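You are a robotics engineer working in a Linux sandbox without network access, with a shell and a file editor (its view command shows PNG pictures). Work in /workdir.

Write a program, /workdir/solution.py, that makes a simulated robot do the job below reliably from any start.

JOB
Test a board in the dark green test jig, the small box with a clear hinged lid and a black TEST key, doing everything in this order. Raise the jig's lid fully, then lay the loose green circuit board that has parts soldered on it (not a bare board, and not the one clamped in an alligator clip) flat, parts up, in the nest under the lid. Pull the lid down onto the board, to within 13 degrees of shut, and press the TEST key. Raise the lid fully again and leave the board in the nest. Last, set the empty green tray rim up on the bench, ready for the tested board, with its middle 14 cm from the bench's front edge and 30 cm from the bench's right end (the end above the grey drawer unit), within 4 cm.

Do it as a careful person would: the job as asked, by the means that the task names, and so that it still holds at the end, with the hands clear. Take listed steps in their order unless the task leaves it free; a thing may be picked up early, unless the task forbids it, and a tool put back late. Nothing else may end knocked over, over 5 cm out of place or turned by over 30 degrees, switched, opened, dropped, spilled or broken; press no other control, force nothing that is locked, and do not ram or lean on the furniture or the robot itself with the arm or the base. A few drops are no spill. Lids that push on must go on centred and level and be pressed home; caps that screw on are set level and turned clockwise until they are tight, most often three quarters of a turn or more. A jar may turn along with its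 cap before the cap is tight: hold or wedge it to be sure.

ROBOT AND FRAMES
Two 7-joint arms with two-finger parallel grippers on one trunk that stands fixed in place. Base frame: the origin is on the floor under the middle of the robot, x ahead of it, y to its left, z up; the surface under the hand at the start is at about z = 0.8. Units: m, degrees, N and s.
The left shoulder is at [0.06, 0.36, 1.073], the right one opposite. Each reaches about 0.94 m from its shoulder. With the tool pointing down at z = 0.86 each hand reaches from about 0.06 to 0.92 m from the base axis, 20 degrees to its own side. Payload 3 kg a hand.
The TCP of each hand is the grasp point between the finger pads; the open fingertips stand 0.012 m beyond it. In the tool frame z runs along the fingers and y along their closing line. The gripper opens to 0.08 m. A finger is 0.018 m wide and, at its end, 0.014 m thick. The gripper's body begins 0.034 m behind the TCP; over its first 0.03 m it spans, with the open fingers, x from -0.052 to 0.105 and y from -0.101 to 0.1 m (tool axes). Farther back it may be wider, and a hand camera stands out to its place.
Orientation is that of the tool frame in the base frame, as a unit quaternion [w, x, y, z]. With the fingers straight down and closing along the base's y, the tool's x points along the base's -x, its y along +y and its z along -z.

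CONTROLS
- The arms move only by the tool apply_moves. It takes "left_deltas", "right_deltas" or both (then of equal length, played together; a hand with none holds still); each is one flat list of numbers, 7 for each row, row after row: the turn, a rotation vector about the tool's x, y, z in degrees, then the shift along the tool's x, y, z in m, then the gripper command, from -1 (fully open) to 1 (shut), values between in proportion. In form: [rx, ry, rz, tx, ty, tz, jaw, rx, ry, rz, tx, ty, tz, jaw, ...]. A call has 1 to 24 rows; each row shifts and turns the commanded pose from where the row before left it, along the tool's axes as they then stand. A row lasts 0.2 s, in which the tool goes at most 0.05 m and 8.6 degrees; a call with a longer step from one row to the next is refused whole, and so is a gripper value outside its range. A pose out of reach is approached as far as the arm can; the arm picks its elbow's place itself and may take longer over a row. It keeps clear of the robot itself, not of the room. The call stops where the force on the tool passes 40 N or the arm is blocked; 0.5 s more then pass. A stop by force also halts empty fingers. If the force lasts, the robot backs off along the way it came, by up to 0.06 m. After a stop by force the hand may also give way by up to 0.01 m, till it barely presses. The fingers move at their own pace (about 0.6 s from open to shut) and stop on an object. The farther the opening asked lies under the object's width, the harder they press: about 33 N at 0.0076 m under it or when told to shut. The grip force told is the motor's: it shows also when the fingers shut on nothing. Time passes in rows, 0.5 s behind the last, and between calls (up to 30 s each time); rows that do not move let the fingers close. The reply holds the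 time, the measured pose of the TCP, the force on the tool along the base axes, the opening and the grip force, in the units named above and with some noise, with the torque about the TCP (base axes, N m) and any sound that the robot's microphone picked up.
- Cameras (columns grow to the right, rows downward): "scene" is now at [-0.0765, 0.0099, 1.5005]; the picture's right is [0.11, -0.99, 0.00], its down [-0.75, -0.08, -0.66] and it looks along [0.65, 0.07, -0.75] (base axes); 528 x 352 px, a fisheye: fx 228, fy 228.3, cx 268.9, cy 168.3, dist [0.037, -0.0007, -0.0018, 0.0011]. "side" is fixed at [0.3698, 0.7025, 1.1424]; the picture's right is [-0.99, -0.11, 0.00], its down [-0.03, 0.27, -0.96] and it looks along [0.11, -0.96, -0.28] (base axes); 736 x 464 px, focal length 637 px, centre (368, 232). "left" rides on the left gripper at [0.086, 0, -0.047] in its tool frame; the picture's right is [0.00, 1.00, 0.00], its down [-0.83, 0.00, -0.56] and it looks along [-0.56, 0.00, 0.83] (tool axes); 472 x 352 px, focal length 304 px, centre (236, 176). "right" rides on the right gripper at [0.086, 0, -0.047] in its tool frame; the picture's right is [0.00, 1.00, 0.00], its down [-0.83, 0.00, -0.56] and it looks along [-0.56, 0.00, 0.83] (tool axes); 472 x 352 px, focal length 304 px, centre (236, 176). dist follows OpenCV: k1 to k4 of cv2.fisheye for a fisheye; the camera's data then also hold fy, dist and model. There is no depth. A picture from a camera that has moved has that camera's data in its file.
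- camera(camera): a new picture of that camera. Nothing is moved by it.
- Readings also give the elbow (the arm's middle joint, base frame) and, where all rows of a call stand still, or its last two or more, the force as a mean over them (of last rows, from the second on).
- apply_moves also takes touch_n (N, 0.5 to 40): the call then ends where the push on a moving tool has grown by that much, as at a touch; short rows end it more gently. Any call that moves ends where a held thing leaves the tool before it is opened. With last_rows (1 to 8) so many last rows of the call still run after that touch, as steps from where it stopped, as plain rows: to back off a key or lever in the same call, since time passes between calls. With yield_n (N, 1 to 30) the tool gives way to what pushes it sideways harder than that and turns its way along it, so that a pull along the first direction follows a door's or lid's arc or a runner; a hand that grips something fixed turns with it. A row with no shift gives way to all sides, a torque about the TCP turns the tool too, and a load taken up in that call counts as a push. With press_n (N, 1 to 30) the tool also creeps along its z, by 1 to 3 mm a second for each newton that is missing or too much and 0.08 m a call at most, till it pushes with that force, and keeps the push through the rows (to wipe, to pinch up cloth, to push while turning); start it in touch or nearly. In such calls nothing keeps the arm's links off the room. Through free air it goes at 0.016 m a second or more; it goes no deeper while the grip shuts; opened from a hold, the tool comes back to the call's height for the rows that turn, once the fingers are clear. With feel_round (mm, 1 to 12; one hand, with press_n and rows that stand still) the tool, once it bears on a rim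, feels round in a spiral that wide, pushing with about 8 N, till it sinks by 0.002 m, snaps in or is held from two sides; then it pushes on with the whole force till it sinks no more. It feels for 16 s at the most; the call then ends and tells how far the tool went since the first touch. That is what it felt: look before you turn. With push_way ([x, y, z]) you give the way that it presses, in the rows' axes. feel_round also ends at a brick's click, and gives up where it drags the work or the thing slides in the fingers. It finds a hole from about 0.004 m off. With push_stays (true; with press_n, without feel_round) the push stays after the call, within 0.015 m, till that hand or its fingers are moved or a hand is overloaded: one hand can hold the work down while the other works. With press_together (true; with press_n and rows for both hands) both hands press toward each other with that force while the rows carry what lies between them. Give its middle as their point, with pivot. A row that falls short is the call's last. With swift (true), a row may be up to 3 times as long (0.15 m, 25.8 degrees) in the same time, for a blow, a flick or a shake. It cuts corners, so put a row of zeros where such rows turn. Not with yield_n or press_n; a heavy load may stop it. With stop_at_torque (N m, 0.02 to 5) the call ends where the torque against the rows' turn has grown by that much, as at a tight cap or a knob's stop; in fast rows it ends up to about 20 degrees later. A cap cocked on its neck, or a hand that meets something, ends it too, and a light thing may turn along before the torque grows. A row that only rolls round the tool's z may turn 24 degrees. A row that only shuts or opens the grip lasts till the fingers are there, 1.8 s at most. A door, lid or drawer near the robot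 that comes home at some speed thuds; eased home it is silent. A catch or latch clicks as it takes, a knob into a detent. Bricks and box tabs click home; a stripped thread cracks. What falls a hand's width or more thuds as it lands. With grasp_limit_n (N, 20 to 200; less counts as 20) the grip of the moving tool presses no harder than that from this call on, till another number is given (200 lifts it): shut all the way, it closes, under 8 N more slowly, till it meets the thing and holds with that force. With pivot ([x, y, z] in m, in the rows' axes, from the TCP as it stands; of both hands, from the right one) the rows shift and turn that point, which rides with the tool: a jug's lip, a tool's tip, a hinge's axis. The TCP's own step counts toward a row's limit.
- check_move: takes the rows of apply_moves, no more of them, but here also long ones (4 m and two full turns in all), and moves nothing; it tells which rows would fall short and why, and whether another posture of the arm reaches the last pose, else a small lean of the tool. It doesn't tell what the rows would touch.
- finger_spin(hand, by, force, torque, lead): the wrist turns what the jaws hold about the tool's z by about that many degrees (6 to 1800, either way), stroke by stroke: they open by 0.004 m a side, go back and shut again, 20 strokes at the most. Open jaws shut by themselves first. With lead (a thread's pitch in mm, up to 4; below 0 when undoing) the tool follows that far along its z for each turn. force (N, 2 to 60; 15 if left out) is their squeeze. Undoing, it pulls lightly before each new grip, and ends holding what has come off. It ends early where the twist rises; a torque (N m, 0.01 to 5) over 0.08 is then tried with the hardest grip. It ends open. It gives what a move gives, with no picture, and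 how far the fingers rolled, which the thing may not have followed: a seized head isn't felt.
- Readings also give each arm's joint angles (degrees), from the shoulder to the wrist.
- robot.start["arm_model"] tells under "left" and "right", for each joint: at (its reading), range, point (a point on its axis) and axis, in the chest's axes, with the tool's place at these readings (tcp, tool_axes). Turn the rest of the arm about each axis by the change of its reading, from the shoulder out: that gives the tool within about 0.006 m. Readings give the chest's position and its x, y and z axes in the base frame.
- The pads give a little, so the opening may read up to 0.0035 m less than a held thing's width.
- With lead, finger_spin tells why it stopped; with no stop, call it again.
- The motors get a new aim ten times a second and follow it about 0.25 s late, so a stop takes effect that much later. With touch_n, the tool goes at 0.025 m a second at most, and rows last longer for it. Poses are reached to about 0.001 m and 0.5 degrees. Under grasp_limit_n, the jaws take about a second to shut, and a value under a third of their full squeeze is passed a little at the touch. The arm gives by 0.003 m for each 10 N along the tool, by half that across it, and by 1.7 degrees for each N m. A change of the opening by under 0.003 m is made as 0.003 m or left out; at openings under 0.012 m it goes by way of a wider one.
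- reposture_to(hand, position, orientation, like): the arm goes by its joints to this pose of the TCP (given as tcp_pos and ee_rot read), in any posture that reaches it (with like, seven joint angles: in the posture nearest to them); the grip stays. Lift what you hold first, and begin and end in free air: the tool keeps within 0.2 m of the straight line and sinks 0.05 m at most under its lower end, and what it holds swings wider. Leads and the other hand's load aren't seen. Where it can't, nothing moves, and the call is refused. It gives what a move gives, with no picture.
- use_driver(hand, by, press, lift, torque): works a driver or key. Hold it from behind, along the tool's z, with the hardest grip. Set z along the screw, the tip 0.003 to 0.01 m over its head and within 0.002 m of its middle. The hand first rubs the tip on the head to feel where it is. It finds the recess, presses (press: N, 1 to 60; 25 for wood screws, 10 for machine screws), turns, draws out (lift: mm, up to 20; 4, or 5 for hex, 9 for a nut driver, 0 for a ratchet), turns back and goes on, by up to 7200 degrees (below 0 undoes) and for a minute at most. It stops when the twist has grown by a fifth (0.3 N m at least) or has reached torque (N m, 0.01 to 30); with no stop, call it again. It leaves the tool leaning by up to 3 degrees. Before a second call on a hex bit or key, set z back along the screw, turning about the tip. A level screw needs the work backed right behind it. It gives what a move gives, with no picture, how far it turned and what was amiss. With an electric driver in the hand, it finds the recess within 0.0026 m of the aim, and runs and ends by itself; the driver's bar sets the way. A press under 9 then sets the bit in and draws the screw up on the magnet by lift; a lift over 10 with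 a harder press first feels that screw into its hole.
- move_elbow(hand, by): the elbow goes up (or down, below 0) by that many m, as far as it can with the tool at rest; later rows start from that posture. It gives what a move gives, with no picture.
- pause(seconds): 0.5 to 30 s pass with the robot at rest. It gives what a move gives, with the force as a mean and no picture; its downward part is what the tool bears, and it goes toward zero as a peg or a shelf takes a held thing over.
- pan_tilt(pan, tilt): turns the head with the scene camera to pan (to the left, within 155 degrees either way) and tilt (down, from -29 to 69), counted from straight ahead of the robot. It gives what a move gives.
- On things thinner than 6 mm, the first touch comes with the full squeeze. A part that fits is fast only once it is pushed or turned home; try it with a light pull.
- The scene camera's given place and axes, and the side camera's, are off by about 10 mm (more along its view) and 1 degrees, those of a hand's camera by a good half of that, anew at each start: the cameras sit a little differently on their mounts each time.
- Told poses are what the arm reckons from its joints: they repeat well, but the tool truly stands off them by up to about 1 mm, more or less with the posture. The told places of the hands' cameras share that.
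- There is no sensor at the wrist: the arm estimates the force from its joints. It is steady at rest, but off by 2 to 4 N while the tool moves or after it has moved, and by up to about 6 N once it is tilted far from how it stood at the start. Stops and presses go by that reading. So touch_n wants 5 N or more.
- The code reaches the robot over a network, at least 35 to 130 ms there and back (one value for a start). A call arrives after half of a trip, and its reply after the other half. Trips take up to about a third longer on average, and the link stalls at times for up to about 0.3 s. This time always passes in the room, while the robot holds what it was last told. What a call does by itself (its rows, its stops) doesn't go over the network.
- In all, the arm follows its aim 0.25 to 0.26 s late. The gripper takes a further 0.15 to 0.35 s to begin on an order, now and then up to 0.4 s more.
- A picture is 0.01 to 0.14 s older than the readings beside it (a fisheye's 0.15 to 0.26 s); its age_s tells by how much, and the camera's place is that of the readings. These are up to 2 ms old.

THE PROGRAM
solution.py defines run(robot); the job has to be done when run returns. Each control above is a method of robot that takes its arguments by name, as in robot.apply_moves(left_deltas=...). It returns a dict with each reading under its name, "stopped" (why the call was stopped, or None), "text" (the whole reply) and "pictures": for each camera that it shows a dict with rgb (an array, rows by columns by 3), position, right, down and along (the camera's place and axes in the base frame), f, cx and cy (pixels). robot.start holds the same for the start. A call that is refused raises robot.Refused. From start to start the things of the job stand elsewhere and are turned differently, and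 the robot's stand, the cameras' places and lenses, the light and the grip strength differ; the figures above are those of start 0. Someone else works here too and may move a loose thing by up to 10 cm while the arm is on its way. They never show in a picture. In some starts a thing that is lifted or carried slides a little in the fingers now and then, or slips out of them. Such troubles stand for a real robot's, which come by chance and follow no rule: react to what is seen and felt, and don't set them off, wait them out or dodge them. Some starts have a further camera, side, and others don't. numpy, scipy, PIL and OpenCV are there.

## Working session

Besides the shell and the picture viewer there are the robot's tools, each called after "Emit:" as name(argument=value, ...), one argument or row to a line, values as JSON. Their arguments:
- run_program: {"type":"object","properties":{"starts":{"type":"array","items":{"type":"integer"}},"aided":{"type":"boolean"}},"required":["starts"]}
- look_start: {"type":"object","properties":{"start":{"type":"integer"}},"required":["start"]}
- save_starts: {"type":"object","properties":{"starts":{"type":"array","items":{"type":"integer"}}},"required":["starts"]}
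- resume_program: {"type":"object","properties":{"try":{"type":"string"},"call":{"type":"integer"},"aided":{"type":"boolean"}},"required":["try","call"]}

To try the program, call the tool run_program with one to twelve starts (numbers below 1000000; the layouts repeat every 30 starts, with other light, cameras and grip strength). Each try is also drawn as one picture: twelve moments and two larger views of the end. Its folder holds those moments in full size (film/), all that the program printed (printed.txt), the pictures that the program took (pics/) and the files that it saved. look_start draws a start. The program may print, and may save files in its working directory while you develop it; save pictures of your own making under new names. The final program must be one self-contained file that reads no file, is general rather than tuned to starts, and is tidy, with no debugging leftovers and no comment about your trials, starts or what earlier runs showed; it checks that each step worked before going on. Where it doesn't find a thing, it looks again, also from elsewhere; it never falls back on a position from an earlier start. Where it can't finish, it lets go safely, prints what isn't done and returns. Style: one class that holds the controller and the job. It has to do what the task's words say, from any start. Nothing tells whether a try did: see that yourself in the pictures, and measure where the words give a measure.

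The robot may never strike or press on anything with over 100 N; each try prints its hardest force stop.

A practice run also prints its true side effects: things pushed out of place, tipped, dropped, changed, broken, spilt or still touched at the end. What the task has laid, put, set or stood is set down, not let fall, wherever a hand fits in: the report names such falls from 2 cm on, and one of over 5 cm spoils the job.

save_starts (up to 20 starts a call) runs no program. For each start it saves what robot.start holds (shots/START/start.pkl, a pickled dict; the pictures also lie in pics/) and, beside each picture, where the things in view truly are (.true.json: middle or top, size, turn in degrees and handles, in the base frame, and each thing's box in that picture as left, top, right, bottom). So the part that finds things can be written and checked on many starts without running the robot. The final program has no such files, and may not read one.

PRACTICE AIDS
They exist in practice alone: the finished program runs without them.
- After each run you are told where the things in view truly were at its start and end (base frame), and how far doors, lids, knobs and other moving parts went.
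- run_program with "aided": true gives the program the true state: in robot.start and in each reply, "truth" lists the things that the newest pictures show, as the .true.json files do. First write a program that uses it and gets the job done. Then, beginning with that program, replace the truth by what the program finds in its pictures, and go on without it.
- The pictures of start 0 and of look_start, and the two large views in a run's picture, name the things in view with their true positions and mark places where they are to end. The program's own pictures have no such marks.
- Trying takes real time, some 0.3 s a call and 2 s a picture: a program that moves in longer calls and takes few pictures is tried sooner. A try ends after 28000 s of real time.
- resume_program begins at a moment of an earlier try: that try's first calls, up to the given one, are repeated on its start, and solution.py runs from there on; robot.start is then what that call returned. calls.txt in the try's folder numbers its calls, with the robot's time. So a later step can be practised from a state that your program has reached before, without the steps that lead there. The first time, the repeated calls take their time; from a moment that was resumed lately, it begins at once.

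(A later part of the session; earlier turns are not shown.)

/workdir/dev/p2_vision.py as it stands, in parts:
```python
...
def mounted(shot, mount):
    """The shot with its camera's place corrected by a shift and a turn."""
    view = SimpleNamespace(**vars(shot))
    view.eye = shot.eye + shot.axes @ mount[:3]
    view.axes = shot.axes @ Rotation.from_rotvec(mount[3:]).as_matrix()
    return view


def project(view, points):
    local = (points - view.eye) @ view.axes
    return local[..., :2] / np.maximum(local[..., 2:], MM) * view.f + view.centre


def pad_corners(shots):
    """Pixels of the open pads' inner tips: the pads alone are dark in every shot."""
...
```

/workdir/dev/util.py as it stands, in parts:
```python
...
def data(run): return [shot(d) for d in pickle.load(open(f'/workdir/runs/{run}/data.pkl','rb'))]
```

```bash
cd /workdir; cat dev/p4_job.py
```

```text
class BoardTest:
    """The controller of both arms and the job. A step that can't be done raises RuntimeError."""

    def __init__(self, robot):
        self.robot = robot
        self.readings = dict(robot.start)
        self.openings = {hand: FULLY_OPEN for hand in SIDE}
        self.postures = {hand: list(robot.start[f"{hand}_joint angles"]) for hand in SIDE}
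        self.mounts = {hand: np.zeros(6) for hand in SIDE}
        self.views = []
        self.loaded = None
        self.jig = self.tray = self.room = self.bare = None

    def run(self):
        steps = [
            ("find the test jig", self.find_jig),
            ("raise the lid", self.open_jig),
            ("lay the board in the nest", self.load_jig),
            ("pull the lid down", lambda: self.swing_lid(0)),
            ("press the TEST key", self.press_key),
            ("raise the lid again, the board left in the nest", self.reopen_jig),
            ("set the tray ready", self.set_tray),
        ]
        for index, (_, step) in enumerate(steps):
            try:
                step()
            except (RuntimeError, self.robot.Refused) as trouble:
                print(f"Stopped: {trouble}. Not done: {'; '.join(name for name, _ in steps[index:])}.")
                break
        else:
            print("The board is tested and lies in the open jig; the tray stands ready.")
        self.withdraw()

    # Controller

    def call(self, control, **arguments):
        reply = getattr(self.robot, control)(**arguments)
        self.readings.update(reply)
        return reply

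    def pose(self, hand):
        w, x, y, z = self.readings[f"{hand}_ee_rot"]
        turn = Rotation.from_quat([x, y, z, w]) * Rotation.from_matrix(DOWN)
        return np.r_[self.readings[f"{hand}_tcp_pos"], turn.as_euler("ZYX", degrees=True)]

    def opening(self, hand):
        return self.readings[f"{hand}_opening"]

    def move(self, hand, *way, step=0.045, **options):
        """Leads a hand from its measured pose through some poses; tells why it stopped, if it did."""
        rows = deltas(subdivide([self.pose(hand), *way], step), self.openings[hand])
        for first in range(0, len(rows), 24):
            options[f"{hand}_deltas"] = rows[first:first + 24].ravel().tolist()
            stopped = self.call("apply_moves", **options)["stopped"]
            if stopped:
                return stopped
        return None

    def settle(self, hand, pose, tolerance=0.4 * MM):
        """Takes out what the arm's friction left of the way to a pose."""
        for _ in range(3):
            if np.linalg.norm((self.pose(hand) - pose)[:3]) < tolerance or self.move(hand, pose):
                break

    def grip(self, hand, opening, **options):
        self.openings[hand] = opening
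        self.move(hand, self.pose(hand), **options)

    def touch_down(self, hand, pose, depth):
        """Sinks through a pose till the hand or its load touches; tells how far over it, or None."""
        stopped = self.move(hand, raised(pose, -depth), step=2 * MM, touch_n=5)
        return self.pose(hand)[2] - pose[2] if stopped else None

    def in_reach(self, hand, *way):
        rows = deltas(subdivide([self.pose(hand), *way], 1.0, 90), self.openings[hand])
        try:
            reply = self.robot.check_move(**{f"{hand}_deltas": rows.ravel().tolist()})
        except self.robot.Refused:
            return False
        return "every row is in reach" in reply["text"]

    def way_over(self, hand, pose):
        """Up, across over all that stands about the work, and down to a pose."""
        start = self.pose(hand)
        level = max(start[2], pose[2], BENCH_Z + 0.16)
        return raised(start, level - start[2]), raised(pose, level - pose[2]), pose

    def travel(self, hand, pose, opening=None):
        if opening is not None:
            self.openings[hand] = opening
        for attempt in range(3):
            near = attempt and apart(self.pose(hand), pose) < 0.02
            stopped = self.move(hand, *([pose] if near else self.way_over(hand, pose)))
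            error = np.abs(self.pose(hand) - pose)
            if not stopped and error[:3].max() < 6 * MM and error[3:].max() < 3:
                return True
        return False

    def unwind(self, hand):
        """Brings an arm, high over the bench, back to the posture that it began in."""
        if abs(self.readings[f"{hand}_joint angles"][2] - self.postures[hand][2]) > 25:
            try:
                self.call("reposture_to", hand=hand, position=self.readings[f"{hand}_tcp_pos"],
                          orientation=self.readings[f"{hand}_ee_rot"], like=self.postures[hand])
            except self.robot.Refused:
                pass

    def park(self, hand):
        home = np.array([0.40, SIDE[hand] * 0.48, 1.10, 0, 0, 0])
        if np.linalg.norm((self.pose(hand) - home)[:3]) > 0.02:
            self.travel(hand, home)
            self.unwind(hand)

    def withdraw(self):
        """Sets down what a hand may still hold, and takes both hands clear."""
        if self.loaded:
            hand, opening = self.loaded
            self.touch_down(hand, self.pose(hand), 0.08)
            self.release(hand, opening)
        for hand in SIDE:
            self.park(hand)

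    def release(self, hand, opening):
        self.grip(hand, opening, grasp_limit_n=200)
        self.loaded = None
        self.move(hand, raised(self.pose(hand), 0.03), step=0.015)

    # Looking

    def shoot(self, hand):
        picture = self.call("camera", camera=hand)["pictures"][hand]
        axes = Rotation.from_matrix(np.c_[picture["right"], picture["down"], picture["along"]])
        pose = self.pose(hand)
        return SimpleNamespace(
            rgb=np.ascontiguousarray(picture["rgb"], np.uint8), eye=np.array(picture["position"]),
            axes=axes.as_matrix(), f=picture["f"], centre=np.array([picture["cx"], picture["cy"]]) - 0.5,
            tcp=pose[:3], tool=attitude(pose), opening=self.opening(hand))

    def look(self, hand, pose=None):
        if pose is not None:
            self.travel(hand, pose, FULLY_OPEN)
        return mounted(self.shoot(hand), self.mounts[hand])

    def look_down(self, hand, target, distance):
        """A view of a spot from as steeply above as the arm reaches with ease."""
        for pitch in (72, 60, 50):
            pose = looking_at(target, distance, 0, pitch)
            if self.in_reach(hand, *self.way_over(hand, pose)):
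                break
        return self.look(hand, pose)

    def survey(self, hand, places):
        """Views from high over the bench; the first ones also tell how the camera sits."""
        self.park("left" if hand == "right" else "right")
        shots = []
        for x, y, pitch in places:
            self.travel(hand, pose_with(CAMERA_AT, [x, y, SURVEY_Z], 0, pitch - CAMERA_PITCH), FULLY_OPEN)
            shots.append(self.shoot(hand))
        if not self.mounts[hand].any():
            mount = fit_mount(shots)
            if mount is None:
                return []
            self.mounts[hand] = mount
        views = [mounted(shot, self.mounts[hand]) for shot in shots]
        self.views += views
        return views

    @staticmethod
    def sightings(views, model, z, areas, score):
        """Fits of a model to the green patches of some views, the best first."""
        fits = [locate(view, model, frame(middle - bounds(model)[0], 0), bounds(model)[1].max() / 2, 180)
                for view in views for middle in green_patches(view, z, *areas)]
        return sorted((fit for fit in fits if fit.score > score), key=lambda fit: -fit.score)

    # The jig

    def find_jig(self):
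        for places in (SURVEY, WIDER_SURVEY):
            fits = self.sightings(self.survey("right", places["right"]), JIG, JIG_TOP, (40, 220), 0.5)
            if fits:
                self.jig = fits[0]
                return
        raise RuntimeError("the jig isn't to be seen")

    def inspect_jig(self):
        """Measures where the jig, which slides easily, now stands; gives the view."""
        self.park("left")
        for height, reach, span in ((0.20, 0.025, 12), (0.28, 0.12, 60), (0.20, 0.025, 12)):
            eye = placed(self.jig, [-0.055, 0, height])
            view = self.look("right", pose_with(CAMERA_AT, eye, self.jig.yaw, 69 - CAMERA_PITCH))
            fit = locate(view, JIG, self.jig, reach, span)
            if fit.score > 0.5:
                moved, self.jig = apart(fit.at, self.jig.at), fit
                if height < 0.25 and moved < 0.02:
                    return view
        raise RuntimeError("the jig isn't where it was")

    def swing_lid(self, goal):
        """Takes the lid lightly by its tab, which turns between the pads, to an end of its arc."""
        def at(angle):
            tab = lid_tab(self.jig, angle, 76.5 * MM + MM * angle / LID_OPEN)
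            return pose_with(np.array([-4, 0, 8]) * MM, tab, self.jig.yaw, -22)

        for attempt in range(6):
            view = self.inspect_jig()
            angle = lid_angle(view, self.jig)
            if angle is not None and abs(angle - goal) <= (4 if goal else 8):
                return view
            if angle is None:
                angle = goal if attempt % 2 else LID_OPEN - goal
            start, end = np.clip(angle, 0, LID_OPEN), max(goal + 1, 3)
            clear = self.jig.axes @ [-0.01, 0, 0.03]
            if not self.travel("right", shifted(at(start), clear), 0.04):
                continue
            if not self.move("right", at(start), step=0.01, touch_n=10):
                self.settle("right", at(start), 0.8 * MM)
                self.grip("right", 22.7 * MM)
                if self.readings["right_finger_force"] > 1.5:
                    count = int(abs(end - start) / 5) + 2
                    self.move("right", *map(at, np.linspace(start, end, count)[1:]))
                self.grip("right", 0.04)
            self.move("right", shifted(self.pose("right"), clear), step=0.02)
        raise RuntimeError("the lid doesn't follow")

    def press_key(self):
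        """Pushes forward and down at once: that keeps the light jig from sliding away."""
        def at(ahead, up):
            return tip_at(placed(self.jig, KEY + np.array([ahead, 0, up]) * MM), self.jig.yaw, -12)

        for depth in (5, 6, 8, 10):
            self.travel("right", at(-25, 12), 0.0)
            before = display_text(self.look("right"), self.jig, 0)
            self.move("right", at(-6, 2), step=0.01)
            self.settle("right", at(-6, 2), 0.8 * MM)
            self.move("right", at(-1, 2), at(depth, -3), at(-6, -2), step=2 * MM)
            self.move("right", at(-25, 12), step=0.015)
            after = display_text(self.look("right"), self.jig, 6 * MM)
            if cv2.matchTemplate(after, before, cv2.TM_CCOEFF_NORMED).max() < 0.7:
                self.call("pause", seconds=4)
                return
            self.swing_lid(0)
        raise RuntimeError("the display doesn't answer the key")

    def open_jig(self):
        """Raises the lid fully; gives the board, if it lies on the jig."""
        return self.board_on_jig(self.swing_lid(LID_OPEN))

    def reopen_jig(self):
        board = self.open_jig()
        if board is None or not self.seated(board, 1.6 * MM):
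            self.seat_board(board or self.seat())

    # The board

    def seat(self):
        return frame(placed(self.jig, SEAT), self.jig.yaw)

    def board_on_jig(self, view):
        """The board, if a view shows it on the jig; measures the nest in the same view."""
        board = locate(view, BOARD, self.seat(), 0.012, 18)
        if board.score < 0.5:
            board = locate(view, BOARD, frame(placed(self.jig, [-0.012, 0, MM]), 0), 0.055, 180)
        covers = [placed(board, corners((-11.8, 12, -18, 18.2, 0, 2)))] if board.score > 0.5 else []
        nest = match(view, FENCES, self.jig, 3 * MM, [0], 0.2 * MM, covers)
        if nest.score > 0.4:
            self.jig = nest
        return board if covers else None

    def seated(self, board, play):
        """Whether the board lies between the fences."""
        ends = within(self.jig, placed(board, [[0, -0.01, 0], [0, 0.01, 0]]))
        return np.abs(ends[:, :2] - [[0, -0.01], [0, 0.01]]).max() < play

    def find_board(self):
        """The loose board with parts: unlike a clamped one, all views put it at one place."""
        fits = []
        for hand, places in (("left", SURVEY), ("left", WIDER_SURVEY), ("right", SURVEY),
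                             ("right", WIDER_SURVEY)):
            fits += self.sightings(self.survey(hand, places[hand]), BOARD, BENCH_Z + 2 * MM, (2, 16), 0.52)
            for first, second in combinations(fits, 2):
                if apart(first.eye, second.eye) > 0.08 and apart(first.at, second.at) < 8 * MM:
                    return first
        raise RuntimeError("the board isn't to be seen")

    def refind_board(self, hand, last):
        """The board from close by, where it was last or wherever it has got to."""
        for distance in (0.19, 0.32, 0.19):
            if hand == "right" and apart(last.at, self.jig.at) < 0.09:
                view = self.inspect_jig()
                board = self.board_on_jig(view)
                if board:
                    return board
                last = frame([*last.at[:2], BENCH_Z], last.yaw)
            view = self.look_down(hand, last.at, distance)
            fits = [locate(view, BOARD, last, 0.015, 12)]
            if fits[0].score < 0.55:
                fits = [locate(view, BOARD, last, 0.05, 180)]
                fits += self.sightings([view], BOARD, last.at[2], (2, 16), 0.55)
            best = max(fits, key=lambda fit: fit.score)
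            if best.score > 0.55:
                if distance < 0.25 and apart(best.at, last.at) < 0.04:
                    return best
                last = best
        return None

    def map_room(self, board):
        """Maps what stands round the board from several sides, and where the bench is bare."""
        for yaw, pitch, distance in ((-50, 58, 0.38), (0, 76, 0.30), (50, 62, 0.33), (80, 42, 0.36)):
            pose = looking_at(board.at + [0.02, 0, 0], distance, yaw, pitch)
            if self.in_reach("left", *self.way_over("left", pose)):
                self.views.append(self.look("left", pose))
        self.room = heights(self.views)
        paint(self.room, board, (-20, 22, -26, 26, 0, 0), BENCH_Z)
        wood = np.any([on_map(view, BENCH_Z, is_wood(view.rgb) * unhidden(view)) for view in self.views], 0)
        paint(wood.view(np.uint8), self.jig, JIG_BODY, 0)
        self.bare = ndimage.distance_transform_edt(ndimage.binary_closing(wood)) * CELL

    def terrain(self):
        """The map with the open jig drawn in where it now stands."""
        chart = self.room.copy()
        paint(chart, self.jig, (-110, 110, -100, 90, 0, 0), BENCH_Z)
        for box in (JIG_BODY, RAISED_LID):
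            paint(chart, self.jig, box, JIG_TOP + box[5] * MM)
        return chart

    def near_enough(self, hand, place, distance):
        return apart(place, SHOULDER * [1, SIDE[hand]]) < distance

    def resting_place(self, hand, board, grasp):
        """Where on bare bench a hand can lay the board for the right hand to take its socket."""
        chart = self.terrain()
        roomy = self.bare > 0.035
        roomy[np.arange(len(roomy)) % 5 > 0] = roomy[:, np.arange(roomy.shape[1]) % 5 > 0] = False
        places = [place for place in spots(roomy, BENCH_Z) if self.near_enough("right", place, 0.71)
                  and place[0] < self.jig.at[0] - 0.1 and lookup(self.bare, [place - [0.04, 0, 0]])[0] > 0.02]
        yaw = self.jig.yaw + np.clip(wrap(self.jig.yaw + grasp.turn), -90, 90) - wrap(self.jig.yaw + grasp.turn)
        if abs(wrap(yaw - self.jig.yaw)) > 45:
            return None
        points = hand_points(grasp.opening)
        for place in sorted(places, key=lambda place: apart(place, board.at))[:150]:
            rest = frame(place, yaw)
            poses = (carried(grasp.pose, board, rest), board_grasps(rest)[0].pose)
            if min(clearance(chart, shifted(pose, [0.01, 0, 0]), points) for pose in poses) > 8 * MM:
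                return rest
        return None

    def plan_grasp(self, board, hands, failed):
        """The clearest grasp in reach, with its hand and with where it brings the board."""
        chart, options = self.terrain(), []
        for rank, grasp in enumerate(board_grasps(board)):
            room = min(clearance(chart, grasp.pose, hand_points(grasp.opening)), 8 * MM)
            merit = room - 0.2 * MM * rank - sum(
                (3 if way == grasp.way else 1) * MM for way in failed if way[0] == grasp.kind)
            for hand in hands:
                if self.near_enough(hand, board.at, 0.82) and abs(grasp.pose[3]) < 150:
                    direct = hand == "right" and grasp.kind == "socket" and grasp.turn == 0
                    handy = 0.1 * MM * (SIDE[hand] * board.at[1] > 0)
                    options.append((merit + handy + 4 * MM * direct, hand, direct, grasp))
        for _, hand, direct, grasp in sorted(options, key=lambda option: -option[0]):
            goal = self.seat() if direct else self.resting_place(hand, board, grasp)
            if goal is None:
                continue
            self.park("left" if hand == "right" else "right")
            if self.in_reach(hand, *self.way_over(hand, grasp.pose), carried(grasp.pose, board, goal)):
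                return SimpleNamespace(**vars(grasp), hand=hand, direct=direct, goal=goal)
        raise RuntimeError("no grasp reaches the board")

    def pick_board(self, board, grasp):
        """Pinches the board; gives how it then lies, or None if it has moved or isn't held."""
        hand = grasp.hand
        self.travel(hand, raised(grasp.pose, 0.09), grasp.opening)
        if self.move(hand, raised(grasp.pose, 0.022), step=0.01, touch_n=12):
            return None
        close = locate(self.look(hand), BOARD, board, 0.012, 6)
        at, miss = triangulate(board, close)
        if close.score < 0.4 or miss > 2.5 * MM or abs(at[2] - board.at[2]) > 6 * MM:
            return None
        seen, board = board, frame(at, board.yaw)
        pose = carried(grasp.pose, seen, board)
        if self.move(hand, raised(pose, 5 * MM), step=0.01):
            return None
        self.settle(hand, raised(pose, 5 * MM))
        over = self.touch_down(hand, pose, 5 * MM)
        if over is None or over > 3.5 * MM:
            return None
        if grasp.press:
            self.move(hand, raised(self.pose(hand), -grasp.press))
        self.grip(hand, grasp.squeeze, **({} if grasp.squeeze else {"grasp_limit_n": 20}))
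        if not self.holds(hand, grasp.width):
            self.release(hand, grasp.opening)
            return None
        self.loaded = hand, grasp.opening
        held = self.pose(hand)
        board = frame(board.at, held[3] - grasp.turn)
        squared = within(board, held[:3] + attitude(held) @ [0, 0, 12 * MM])
        if grasp.kind == "socket":
            return frame(placed(board, [0, squared[1] - SOCKET_Y, 0]), board.yaw)
        return frame(placed(board, [squared[0], 0, 0]), board.yaw)

    def holds(self, hand, width):
        return abs(self.opening(hand) - width) < 1.8 * MM and self.readings[f"{hand}_finger_force"] > 5

    def carry(self, hand, goal, load):
        """Carries low, over bare bench where it can, rising only for what is in the way."""
        chart, start = self.terrain(), self.pose(hand)
        body = hand_points(self.opening(hand))
        routes = [[start, goal]]
        for lane in self.jig.at[0] - np.arange(0.10, 0.23, 0.015):
            routes.append([start, np.r_[lane, start[1:]], np.r_[lane, goal[1:]], goal])
        best = None
        for route in routes:
            poses = np.array(subdivide(route, 0.012))
            under = [pose[:3] + load @ attitude(pose).T for pose in poses]
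            floor = np.array([BENCH_Z + 17 * MM - points[:, 2].min() for points in under])
            need = [6 * MM - clearance(chart, pose, np.vstack([body, load])) for pose in poses]
            lift = np.maximum(need, floor) - floor
            poses[:, 2] = ndimage.maximum_filter1d(poses[:, 2] + floor + lift, 3, mode="nearest")
            clutter = [np.clip(1 - lookup(self.bare, points).min() / 0.015, 0, 1) for points in under]
            cost = np.sum(1 + 2 * np.array(clutter) + lift / 0.008)
            if best is None or cost < best[0]:
                best = cost, poses
        poses = best[1]
        return self.move(hand, raised(start, poses[0, 2] - start[2]), *poses[1:], step=0.015)

    def put_board(self, board, grasp):
        """Brings the held board to its goal; gives where it is then to be looked for."""
        hand, held = grasp.hand, self.pose(grasp.hand)
        load = (placed(board, lattice((-13, 17, -19, 19, 0, 0))) - held[:3]) @ attitude(held)
        goal = self.seat() if grasp.direct else grasp.goal
        pose = carried(held, board, goal)
        stopped = self.carry(hand, raised(pose, 8 * MM), load)
        if grasp.direct and not stopped and apart(board.at, goal.at) > 0.02:
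            label = match(self.look(hand), LABEL, self.jig, 5 * MM, [0], 0.2 * MM)
            if label.score > 0.4:
                pose = carried(held, board, frame(placed(label, SEAT), goal.yaw))
        if not stopped and self.holds(hand, grasp.width):
            self.move(hand, raised(pose, 4 * MM), step=5 * MM)
            self.settle(hand, raised(pose, 4 * MM), 0.25 * MM)
        if self.holds(hand, grasp.width):
            here = self.pose(hand)
            self.touch_down(hand, raised(here, pose[2] - here[2]), 0.05 if stopped else 6 * MM)
        here = self.pose(hand)
        self.release(hand, grasp.opening)
        middle = here[:3] + attitude(here) @ attitude(held).T @ (board.at - held[:3])
        return frame([*middle[:2], BENCH_Z], board.yaw + here[3] - held[3])

    def load_jig(self):
        board = self.find_board()
        self.map_room(board)
        self.seat_board(board)

    def seat_board(self, board):
        failed, play = [], 0.8 * MM
        for _ in range(14):
            on_jig = apart(board.at, self.jig.at) < 0.09
            hand = "right" if on_jig else self.plan_grasp(board, SIDE, failed).hand
            seen = self.refind_board(hand, board)
            if seen is None:
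                board = self.find_board()
                continue
            if seen.at[2] > JIG_TOP and self.seated(seen, play):
                return
            if apart(seen.at, board.at) > 0.01:
                board, failed = seen, []
                if not on_jig:
                    continue
            board = seen
            grasp = self.plan_grasp(board, [hand], failed)
            held = self.pick_board(board, grasp)
            if held is None:
                failed.append(grasp.way)
                continue
            if self.seated(board, 3 * MM):
                play = min(play + 0.25 * MM, 1.4 * MM)
            board, failed = self.put_board(held, grasp), []
        raise RuntimeError("the board doesn't get into the nest")

    # The tray

    def find_corner(self):
        corner = frame([0.3, -0.45, BENCH_Z], 0)
        for _ in range(5):
            over = placed(corner, [0.06, 0.07, 0])
            found, whole = bench_corner(self.look("right", looking_at(over, 0.33, 0, 84)))
            if found is None:
                corner = frame(placed(corner, [0.05, 0.1, 0]), 0)
            elif whole and apart(found.at, corner.at) < 0.08:
                return found
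            else:
                corner = found
        raise RuntimeError("the bench's front right corner isn't to be seen")

    def find_tray(self, last):
        """The tray from close by, where it was last or wherever it has got to."""
        for places in (None, None, SURVEY, None, WIDER_SURVEY, None):
            if places:
                views = self.survey("right", places["right"])
            elif last is not None:
                views = [self.look_down("right", last.at, 0.27)]
            else:
                continue
            fits = self.sightings(views, TRAY, BENCH_Z, (30, 130), 0.7)
            if fits and not places and apart(fits[0].at, last.at) < 0.05:
                return fits[0]
            last = fits[0] if fits else None
        raise RuntimeError("the tray isn't to be seen")

    def set_tray(self):
        goal = placed(self.find_corner(), TRAY_FROM_CORNER)
        tray = next(iter(self.sightings(self.views[:3], TRAY, BENCH_Z, (30, 130), 0.7)), None)
        chart, opening, wall = self.terrain(), 0.025, 2.5 * MM
        for _ in range(8):
            tray = self.find_tray(tray)
            if apart(tray.at, goal) < 0.012:
                return
            ready = frame(goal, tray.yaw)

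            def merit(pose):
                room = min(clearance(chart, end, hand_points(opening))
                           for end in (pose, carried(pose, tray, ready)))
                return min(room, 0.012) - abs(pose[3]) * 5e-5 - apart(pose, SHOULDER * [1, -1]) * 0.005

            pose = max(tray_grasps(tray), key=merit)
            self.travel("right", raised(pose, 0.09), opening)
            if self.move("right", raised(pose, 0.04), step=0.01, touch_n=12):
                continue
            close = locate(self.look("right"), TRAY, tray, 0.012, 6)
            if close.score < 0.5 or apart(close.at, tray.at) > 6 * MM:
                continue
            if self.move("right", pose, step=4 * MM, touch_n=6) and self.pose("right")[2] > pose[2] + 4 * MM:
                continue
            self.grip("right", 0.0, grasp_limit_n=20)
            if self.holds("right", wall):
                self.loaded = "right", opening
                held = self.pose("right")
                load = (placed(tray, lattice(TRAY[0][0][:4] + (0, 0))) - held[:3]) @ attitude(held)
                down = carried(held, tray, ready)
                stopped = self.carry("right", down, load)
                if self.holds("right", wall):
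                    here = self.pose("right")
                    self.touch_down("right", raised(here, down[2] - here[2]), 5 * MM)
                tray = frame([*(tray.at + (self.pose("right") - held)[:3])[:2], BENCH_Z], tray.yaw)
            self.release("right", opening)
        raise RuntimeError("the tray doesn't get to its place")


def run(robot):
    BoardTest(robot).run()
```

```bash
cd /workdir; cat dev/util.py; cat c10.py; cat base.py; cat exp.py; cat pr.sh; cat m.py
```

```text
import pickle,glob,sys,os,numpy as np,cv2
sys.path.insert(0,'/workdir')
from mont import mont
np.set_printoptions(precision=4,suppress=True,linewidth=200)
def lib(*parts):
    g={}
    src=''.join(open(f).read() for f in sorted(glob.glob('/workdir/dev/p[0-9]*.py')) if not parts or int(os.path.basename(f)[1]) in parts)
    exec(compile(src,'lib','exec'),g); return g
from types import SimpleNamespace as NS
def shot(d):
    p=d['pic']; A=np.c_[p['right'],p['down'],p['along']]; U,_,V=np.linalg.svd(A)
    return NS(rgb=np.ascontiguousarray(p['rgb']),eye=np.array(p['position']),axes=U@V,f=p['f'],centre=np.array([p['cx']-.5,p['cy']-.5]),tcp=d['pose'][0],tool=d['pose'][1],opening=d['opening'],tag=d['tag'],hand=d['hand'],truth=d['truth'])
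def data(run): return [shot(d) for d in pickle.load(open(f'/workdir/runs/{run}/data.pkl','rb'))]
from dev.util import *
globals().update(lib())
import time
for s in (1,2,8,11,14,20):
    D=data(f'011_start{s}')
    m=fit_mount(D[2:5]); V=[mounted(d,m) for d in D]
    f=lambda F:[(*np.round(x.at[:2],3).tolist(),round(x.yaw),round(x.score,2)) for x in F]
    t=time.time()
    print(s,'jig',f(BoardTest.sightings(V[2:5],JIG,JIG_TOP,(40,220),0)))
    print(s,'tray',f(BoardTest.sightings(V[2:5],TRAY,BENCH_Z,(30,130),0)))
    ml=fit_mount([D[0],D[25],D[26]]); L=[mounted(D[i],ml) for i in (0,25,26)]
    print(s,'brd',f(BoardTest.sightings(L,BOARD,BENCH_Z+.002,(2,16),0.3)),round(time.time()-t,1))
    W=D[0].truth['workbench']['centre']
    for i in (1,24):
        c,w=bench_corner(V[i]); print('  corner',np.round((c.at[:2]-[W[0]-.45,W[1]-.85])*1000,1),round(c.yaw,1),w,end='')
    N=np.array(D[6].truth['test jig nest']['top']); N[2]=JIG_TOP
    j=locate(V[6],JIG,frame(N,0),.02,12)
    print('  lid',[lid_angle(V[i],j) for i in (5,6,9,10,15)], 'disp',[round(float(cv2.matchTemplate(display_text(V[b],j,.006),display_text(V[a],j,0),cv2.TM_CCOEFF_NORMED).max()),2) for a,b in ((19,20),(18,21),(19,18),(17,22),(11,17))])
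import numpy as np, cv2
from scipy.spatial.transform import Rotation as Rot, Slerp
np.set_printoptions(precision=4,suppress=True,linewidth=200)
DOWN=np.array([[-1.,0,0],[0,1,0],[0,0,-1]])
Z=np.array([0,0,1.])
def rz(a): return Rot.from_euler('z',a,degrees=True).as_matrix()
def ry(a): return Rot.from_euler('y',a,degrees=True).as_matrix()
def rx(a): return Rot.from_euler('x',a,degrees=True).as_matrix()
def jaw(w): return float(np.clip(1-2*w/0.08,-1,1))
class B:
    def __init__(s,robot):
        s.r=robot; s.last=robot.start; s.st=dict(robot.start)
        s.jaw={h:jaw(s.st[h+'_opening']) for h in ('left','right')}
        s.truth={}
        s.upd(robot.start)
        s.cmd={h:s.pose(h) for h in ('left','right')}
    def upd(s,rep):
        s.last=rep; s.st.update(rep)
        for t in rep.get('truth',[]) or []:
            if isinstance(t,dict): s.truth[t['name']]=t
        return rep
    def cam(s,h): return s.upd(s.r.camera(camera=h))
    def pose(s,h):
        q=s.st[h+'_ee_rot']
        return np.array(s.st[h+'_tcp_pos']),Rot.from_quat([q[1],q[2],q[3],q[0]]).as_matrix()
    def rows(s,h,way,step=0.045,turn=8.0):
        p,R=s.cmd[h]; out=[]
        for w in way:
            p1,R1=np.array(w[0],float),w[1]
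            j=jaw(w[2]) if len(w)>2 and w[2] is not None else s.jaw[h]
            rv=Rot.from_matrix(R.T@R1).as_rotvec()
            n=max(1,int(np.ceil(max(np.linalg.norm(p1-p)/step,np.degrees(np.linalg.norm(rv))/turn))))
            d=(p1-p)/n; dR=Rot.from_rotvec(rv/n).as_matrix()
            for i in range(n):
                out.append(list(np.degrees(rv/n))+list(R.T@d)+[j]); R=R@dR
            p=p1; s.jaw[h]=j
        s.cmd[h]=(p,R)
        return out
    def go(s,h,way,step=0.045,turn=8.0,tag='',**kw):
        rows=s.rows(h,way,step,turn)
        for i in range(0,len(rows),24):
            rep=s.upd(s.r.apply_moves(**{h+'_deltas':[float(x) for r in rows[i:i+24] for x in r]},**kw))
            if rep['stopped']:
                print('STOP',rep['stopped']); s.cmd[h]=s.pose(h); break
        p,R=s.pose(h)
        extra=[l for l in rep['text'].split('\n') if l.split(':')[0] not in rep]
        print(tag,h[0],p,'err',np.round((p-way[-1][0])*1000,1),round(np.degrees(Rot.from_matrix(R.T@way[-1][1]).magnitude()),2),'F',s.st[h+'_ft_force'],'open',s.st[h+'_opening'],s.st[h+'_finger_force'],'q',np.round(s.st[h+'_joint angles']).astype(int),extra or '',rep.get('sound',''))
        return rep
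    def grip(s,h,w,**kw):
        return s.go(h,[(*s.cmd[h],w)],tag='grip',**kw)
    def look(s,h,target,dist,yaw,pitch):
        R=rz(yaw)@ry(-(55.8-pitch))@DOWN
        along=R@np.array([-0.562,0,0.827])
        p=np.array(target)-dist*along-R@np.array([0.086,0,-0.047])
        return p,R
import json,sys
def run(robot):
    sys.stdout=open('log.txt','w')
    try: run2(robot)
    finally: sys.stdout.flush(); sys.stdout=sys.__stdout__
def run2(robot):
    b=B(robot)
    T=lambda n:b.truth[n]
    idx=[]
    def rep(h,tag,*names):
        r=b.cam(h)
        p=r['pictures'][h]
        idx.append(dict(tag=tag,hand=h,pic={k:(np.array(v) if k not in('f','cx','cy','age_s') else v) for k,v in p.items()},pose=b.pose(h),opening=b.st[h+'_opening'],truth=dict(b.truth)))
        import pickle; pickle.dump(idx,open('data.pkl','wb'))
        for n in names:
            t=T(n); print('   >',n,{k:v for k,v in t.items() if k in('centre','top','now','yaw','tilt','foot_top_z')})
    LID,BRD,NEST,TRAY='test jig lid','finished circuit board','test jig nest','green pass tray'
    def eye(h,e,yaw,pitch):
        R=rz(yaw)@ry(pitch-55.8)@DOWN
        return np.array(e)-R@np.array([0.086,0,-0.047]),R
    b.go('left',[eye('left',(0.36,0.36,1.14),0,70)]); rep('left','survey')
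    for e,pt in (((0.30,-0.36,1.14),78),((0.45,-0.28,1.14),70),((0.36,-0.08,1.14),70),((0.5,-0.1,1.14),75)):
        b.go('right',[eye('right',e,0,pt)]); rep('right','survey')
    N=np.array(T(NEST)['top'])
    for yaw,pt,d in ((0,56,0.2),(0,80,0.2),(50,60,0.22),(-50,60,0.22),(0,42,0.24)):
        b.go('right',[b.look('right',N,d,yaw,pt)]); rep('right','dance')
    h='right'
    RL=ry(-22)@DOWN
    grip=np.array([-0.004,0,0.008])
    def at(a): return np.array(T(LID)['pivot'])+ry(a)@np.array([-0.0765-0.001*a/100,0,0.003])-RL@grip
    def swing(a0,a1):
        up=np.array([-0.01,0,0.03])
        b.go('right',[(at(a0)+up,RL,0.04)]); rep('right','hover',LID)
        b.go('right',[(at(a0),RL)],step=0.01)
        b.grip('right',0.0228)
        b.go('right',[(at(a),RL) for a in np.linspace(a0,a1,21)[1:]],tag='arc')
        b.grip('right',0.04)
        b.go('right',[(at(a1)+up,RL)],step=0.02)
        rep('right','after',LID,NEST)
    b.go(h,[b.look(h,N+[-0.02,0,0],0.17,0,62)]); rep(h,'jigshut')
    swing(0,101)
    b.go(h,[b.look(h,N+[-0.02,0,0],0.17,0,62)]); rep(h,'jigopen',LID)
    b.go(h,[b.look(h,N+[-0.005,0,0],0.12,0,58)]); rep(h,'jigopen')
    b.go(h,[b.look(h,N+[-0.0,0,0.03],0.2,0,50)]); rep(h,'jigopen')
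    b.go(h,[(b.cmd[h][0]+0.03*Z,RL)])
    swing(T(LID)['now'],3)
    b.go(h,[b.look(h,N+[-0.04,0,0],0.17,0,50)]); rep(h,'jigshut')
    K=np.array(T('test key')['handles'][0]); print(T('test key'))
    R=ry(-12)@DOWN
    p=K-R@np.array([-0.009,0,0.012])
    b.go(h,[(p+[-0.02,0,0.05],R,0.0),(p+[-0.008,0,0.002],R)]); rep(h,'key')
    b.go(h,[(p+[-0.001,0,0.002],R),(p+[0.005,0,-0.003],R)],step=0.002,tag='press'); rep(h,'key','test key',NEST)
    b.go(h,[(p+[-0.02,0,0],R),(p+[-0.02,0,0.05],R,0.06)])
    b.go(h,[b.look(h,N+[-0.04,0,0],0.17,0,50)]); rep(h,'jigpressed','test key',NEST)
    swing(T(LID)['now'],101)
    W=T('workbench'); c=np.array([W['centre'][0]-0.45,W['centre'][1]-0.85,0.8])
    b.go(h,[(b.cmd[h][0]+[-0.1,0,0.1],DOWN,0.08),b.look(h,c+[0.06,0.08,0],0.33,0,85)]); rep(h,'corner')
    h='left'
    for e,pt in (((0.40,0.14,1.14),70),((0.52,0.25,1.14),75)):
        b.go(h,[eye(h,e,0,pt)]); rep(h,'survey')
    c=np.array(T(BRD)['centre'])
    for yaw,pt,d in ((0,85,0.33),(-50,58,0.38),(0,50,0.38),(55,65,0.33),(90,40,0.38),(90,70,0.22)):
        b.go(h,[b.look(h,c,d,yaw,pt)]); rep(h,'dance')
    r=robot.check_move(left_deltas=[0,0,170,0,0,0,-1, 0,0,100,0,0,0,-1, 0,0,0,-0.5,0,0,-1])
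    print({k:v for k,v in r.items() if k!='pictures'})
    r=robot.check_move(left_deltas=[0,0,20,0,0,0,-1])
    print({k:v for k,v in r.items() if k!='pictures'})
grep -v "^STOP.*as much" runs/$1/log.txt | sed 's/q \[[^]]*\]//; s/finished circuit board/BRD/; s/test jig //' | cut -c1-200
import sys,glob
from mont import *
# m.py run pattern cols scale [start end]
d=glob.glob(f'runs/{sys.argv[1]}*')[0]
f=[x for x in sorted(glob.glob(f'{d}/pics/*{sys.argv[2]}.png')) ]
if len(sys.argv)>5: f=f[int(sys.argv[5]):int(sys.argv[6]) if len(sys.argv)>6 else None]
print([x.split('/')[-1] for x in f])
mont(f,'v/a.png',int(sys.argv[3]),float(sys.argv[4]),labels=[x.split('/')[-1] for x in f])
```

```bash
cd /workdir; cat > c11.py <<'E'
from dev.util import *
g=lib(); globals().update(g)
for s in (1,2,8,11,14,20):
    D=data(f'011_start{s}')
    for idx in ((2,3,4),(1,2,3,4),(5,6,7,8,9),(0,25,26),(27,28,29,30,31)):
        S=[D[i] for i in idx]
        tips=pad_corners(S)
        pads=S[0].tcp+PAD_CORNERS@S[0].tool.T
        if tips is None: print(s,idx,None); continue
        def misfit(mount):
            return np.r_[(project(mounted(S[0], mount), pads) - tips).ravel() * 5, mount / 0.006]
        fit=least_squares(misfit,np.zeros(6),x_scale=MM)
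        print(s,idx,np.round(tips.ravel(),1),np.round(project(S[0],pads).ravel(),1),np.round(fit.x*1000,1),round(fit.cost,1),S[0].opening)
E
python c11.py
```

```text
1 (2, 3, 4) [ 97.4 281.6 327.8 266. ] [102.5 286.3 363.1 286.1] [  6.5   0.3 -11.7  -0.6  19.3  58.6] 57.4 0.0799
1 (1, 2, 3, 4) [ 97.4 281.6 359.8 283.7] [104.9 286.  362.5 286. ] [ 1.5  1.6  1.7 -0.1 -2.3 -7.1] 0.9 0.0799
1 (5, 6, 7, 8, 9) [ 97.3 282.  359.7 283.3] [104.4 287.7 362.9 287.8] [ 1.5  2.   1.3 -0.1 -1.4 -4.4] 0.4 0.0799
1 (0, 25, 26) [ 96.1 275.7 382.4 278.4] [106.1 279.6 361.8 279.7] [-1.4  4.   9.7 -0.  -2.8 -7.9] 2.6 0.0799
1 (27, 28, 29, 30, 31) [ 96.3 275.3 382.8 278.5] [ 95.6 282.3 356.  282.9] [-3.8  4.4  8.1 -0.1 -3.  -7.7] 2.4 0.0799
2 (2, 3, 4) [133.6 276.7 383.5 279.5] [105.5 287.9 365.1 287.4] [ -7.    1.7  -3.5  -0.3  -4.4 -10.8] 2.8 0.0799
2 (1, 2, 3, 4) [133.7 276.6 383.5 279.8] [106.7 286.4 367.  286.6] [ -6.5   1.2  -3.8  -0.3  -4.1 -10.1] 2.5 0.0799
2 (5, 6, 7, 8, 9) [133.4 276.9 383.3 279.6] [107.2 287.9 364.8 288. ] [-6.7  2.  -2.8 -0.3 -3.6 -8.5] 2.0 0.0799
2 (0, 25, 26) [114.1 282.8 352.  282.6] [104.7 279.8 359.1 279.4] [-0.3 -3.2 -6.3  0.1 -0.1 -0.1] 0.7 0.0799
2 (27, 28, 29, 30, 31) [114.  282.4 352.1 282.7] [105.  282.7 360.6 282.6] [-0.  -2.3 -6.7 -0.  -0.5 -1.4] 0.7 0.0799
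8 (2, 3, 4) [ 82.9 285.2 349.4 282.2] [110.1 284.7 369.4 284.6] [ 6.6  1.2  2.4 -0.   4.   9.1] 2.1 0.0799
8 (1, 2, 3, 4) [ 83.  285.2 349.4 282.1] [110.8 284.6 370.5 284.7] [ 6.9  1.1  2.2 -0.   4.3  9.7] 2.4 0.0799
8 (5, 6, 7, 8, 9) [ 82.9 285.1 349.3 282.2] [112.5 286.3 371.1 286.2] [ 7.3  1.7  2.6 -0.1  4.   8.9] 2.2 0.0799
8 (0, 25, 26) [120.3 261.2 354.6 258.7] [107.6 282.3 362.2 282.2] [-0.8  4.4 -7.9 -0.7  2.5  9.2] 2.5 0.0799
8 (27, 28, 29, 30, 31) [120.2 261.3 354.5 258.7] [107.2 283.6 362.5 283.3] [-0.8  4.7 -8.2 -0.7  2.4  9.1] 2.5 0.0799
11 (2, 3, 4) [111.9 268.  345.7 268.3] [107.8 285.  367.6 284.5] [ 2.8  1.8 -9.9 -0.5 -0.7 -3.1] 1.7 0.0801
11 (1, 2, 3, 4) [111.9 267.9 345.5 268.2] [109.3 284.7 368.8 284.6] [ 3.2  1.8 -9.9 -0.5 -0.2 -1.9] 1.6 0.0801
11 (5, 6, 7, 8, 9) [111.9 267.9 345.5 268.2] [109.7 284.7 367.9 284.4] [ 3.2  1.9 -9.4 -0.5 -0.3 -2.2] 1.5 0.0801
11 (0, 25, 26) [ 96.9 277.3 355.6 276.9] [108.1 281.5 363.1 281.5] [ 2.7  1.8  1.3 -0.1  0.7  1.1] 0.2 0.0801
11 (27, 28, 29, 30, 31) [ 97.2 277.5 355.8 276.8] [107.1 284.2 362.8 284.3] [ 2.4  2.4  1.  -0.2  1.1  2.3] 0.3 0.0801
14 (2, 3, 4) [ 98.5 249.2 323.  226.7] [108.2 292.7 370.3 292.7] [  9.1  13.5 -14.7  -2.2  19.5  93.1] 137.8 0.0799
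14 (1, 2, 3, 4) [ 98.5 249.2 327.4 248.9] [108.1 290.4 370.6 290.8] [  8.5   8.8 -13.   -1.2   1.5   2.4] 4.6 0.0799
14 (5, 6, 7, 8, 9) [ 98.5 249.2 327.5 249. ] [107.9 295.9 368.7 295.3] [  8.2  10.5 -12.3  -1.4   0.7  -0.8] 4.6 0.0799
14 (0, 25, 26) [114.4 285.9 366.2 288.6] [110.  281.7 365.  281.5] [ -0.8  -2.1  -1.1   0.2  -3.7 -10. ] 1.7 0.0799
14 (27, 28, 29, 30, 31) [114.4 285.8 366.1 288.6] [108.4 282.3 362.6 282.5] [-1.4 -1.7 -0.9  0.2 -3.3 -8.5] 1.3 0.0799
20 (2, 3, 4) [129.3 269.1 379.5 270. ] [105.2 279.  365.7 279.2] [-5.7  1.6 -3.7 -0.3 -1.4 -2.4] 0.8 0.0802
20 (1, 2, 3, 4) [129.5 269.  379.8 270. ] [107.2 278.6 366.2 278.7] [-5.4  1.7 -3.1 -0.2 -1.6 -3.2] 0.8 0.0802
20 (5, 6, 7, 8, 9) [129.4 269.1 379.8 269.9] [107.2 280.8 367.4 281.4] [-5.2  2.3 -3.5 -0.3 -0.8 -0.8] 0.6 0.0802
20 (0, 25, 26) [ 97.7 277.9 355.6 279.2] [109.8 278.2 366.1 278.1] [ 3.3  0.1  0.6  0.  -1.2 -4.7] 0.5 0.0802
20 (27, 28, 29, 30, 31) [ 97.8 277.7 355.4 279.3] [110.7 277.7 366.3 277.7] [ 3.5 -0.   0.7  0.  -1.4 -5.5] 0.6 0.0802
```

```bash
cd /workdir; cat > c11.py <<'E'
from dev.util import *
g=lib(); globals().update(g)
for s in (1,):
    D=data(f'011_start{s}')
    for i,d in enumerate(D):
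        print(i,d.hand,d.tag,np.round((d.eye-d.tcp)@d.tool*1000,1),np.round(Rotation.from_matrix(d.tool.T@d.axes).as_euler('xyz',degrees=True),2))
E
python c11.py; cat runs/011_start1/pics/005*.json | head -50; head -20 runs/011_start1/calls.txt | cut -c1-200
```

```text
0 left survey [ 85.8   0.1 -47.6] [-34.24   0.1   89.85]
1 right survey [ 86.8   0.3 -46.1] [-34.23   0.08  89.9 ]
2 right survey [ 86.1   0.5 -45.3] [-34.36   0.11  89.91]
3 right survey [ 86.6   0.4 -46.2] [-34.26   0.06  89.84]
4 right survey [ 86.9  -0.  -45.6] [-34.29   0.01  89.85]
5 right dance [ 87.1   0.4 -45.5] [-34.34   0.04  89.93]
6 right dance [ 86.3   0.2 -45.9] [-34.28  -0.01  89.85]
7 right dance [ 85.8   1.5 -46.6] [-34.28   0.01  89.96]
8 right dance [ 87.   -0.9 -46.2] [-34.13   0.09  89.8 ]
9 right dance [ 87.6   0.3 -46.3] [-34.23   0.01  90.04]
10 right jigshut [ 86.4   0.6 -46. ] [-34.32  -0.01  89.99]
11 right hover [ 87.7   1.  -46.8] [-34.21   0.13  89.85]
12 right after [ 87.2   0.2 -47. ] [-34.19   0.04  89.99]
13 right jigopen [ 86.8   0.7 -45.9] [-34.17   0.04  89.92]
14 right jigopen [ 86.9   0.1 -46.1] [-34.29   0.1   89.9 ]
15 right jigopen [ 87.1   0.3 -46.4] [-34.26   0.05  89.91]
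16 right hover [ 87.1   0.3 -47.2] [-34.31   0.13  89.93]
17 right after [ 87.4   0.2 -47. ] [-34.3    0.09  89.91]
18 right jigshut [ 87.3   0.3 -45.9] [-34.29   0.12  89.94]
19 right key [ 86.9   0.1 -46. ] [-34.17   0.11  89.98]
20 right key [ 87.2  -0.1 -46.5] [-34.24   0.11  89.94]
21 right jigpressed [ 87.1   0.4 -45.6] [-34.29   0.09  89.97]
22 right hover [ 87.3   0.4 -46.4] [-34.26   0.15  89.95]
23 right after [ 87.3   0.2 -46.6] [-34.31   0.08  89.9 ]
24 right corner [ 86.2   0.  -45.7] [-34.25  -0.06  89.97]
25 left survey [ 86.    1.4 -47.2] [-34.32   0.12  89.94]
26 left survey [ 86.2   0.9 -47.3] [-34.3    0.05  89.87]
27 left dance [ 85.    2.7 -46.2] [-34.11  -0.06  89.87]
28 left dance [ 86.7   0.8 -48. ] [-34.32   0.12  89.93]
29 left dance [ 85.2   1.  -47.2] [-34.29  -0.01  89.93]
30 left dance [ 84.7   0.7 -46.8] [-34.24   0.08  89.79]
31 left dance [ 84.9   0.6 -47.5] [-34.27  -0.01  89.87]
32 left dance [ 85.5   0.3 -47.4] [-34.28   0.04  89.87]
1 2.0 s apply_moves
2 2.1 s camera
3 4.1 s apply_moves
4 4.2 s camera
5 5.6 s apply_moves
6 5.7 s camera
7 7.3 s apply_moves
8 7.5 s camera
9 9.0 s apply_moves
10 9.1 s camera
11 10.5 s apply_moves
12 10.7 s camera
13 12.5 s apply_moves
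14 12.6 s camera
15 14.8 s apply_moves
16 14.9 s camera
17 18.3 s apply_moves
18 18.4 s camera
19 20.4 s apply_moves
20 20.5 s cameracat: 'runs/011_start1/pics/005*.json': No such file or directory
```

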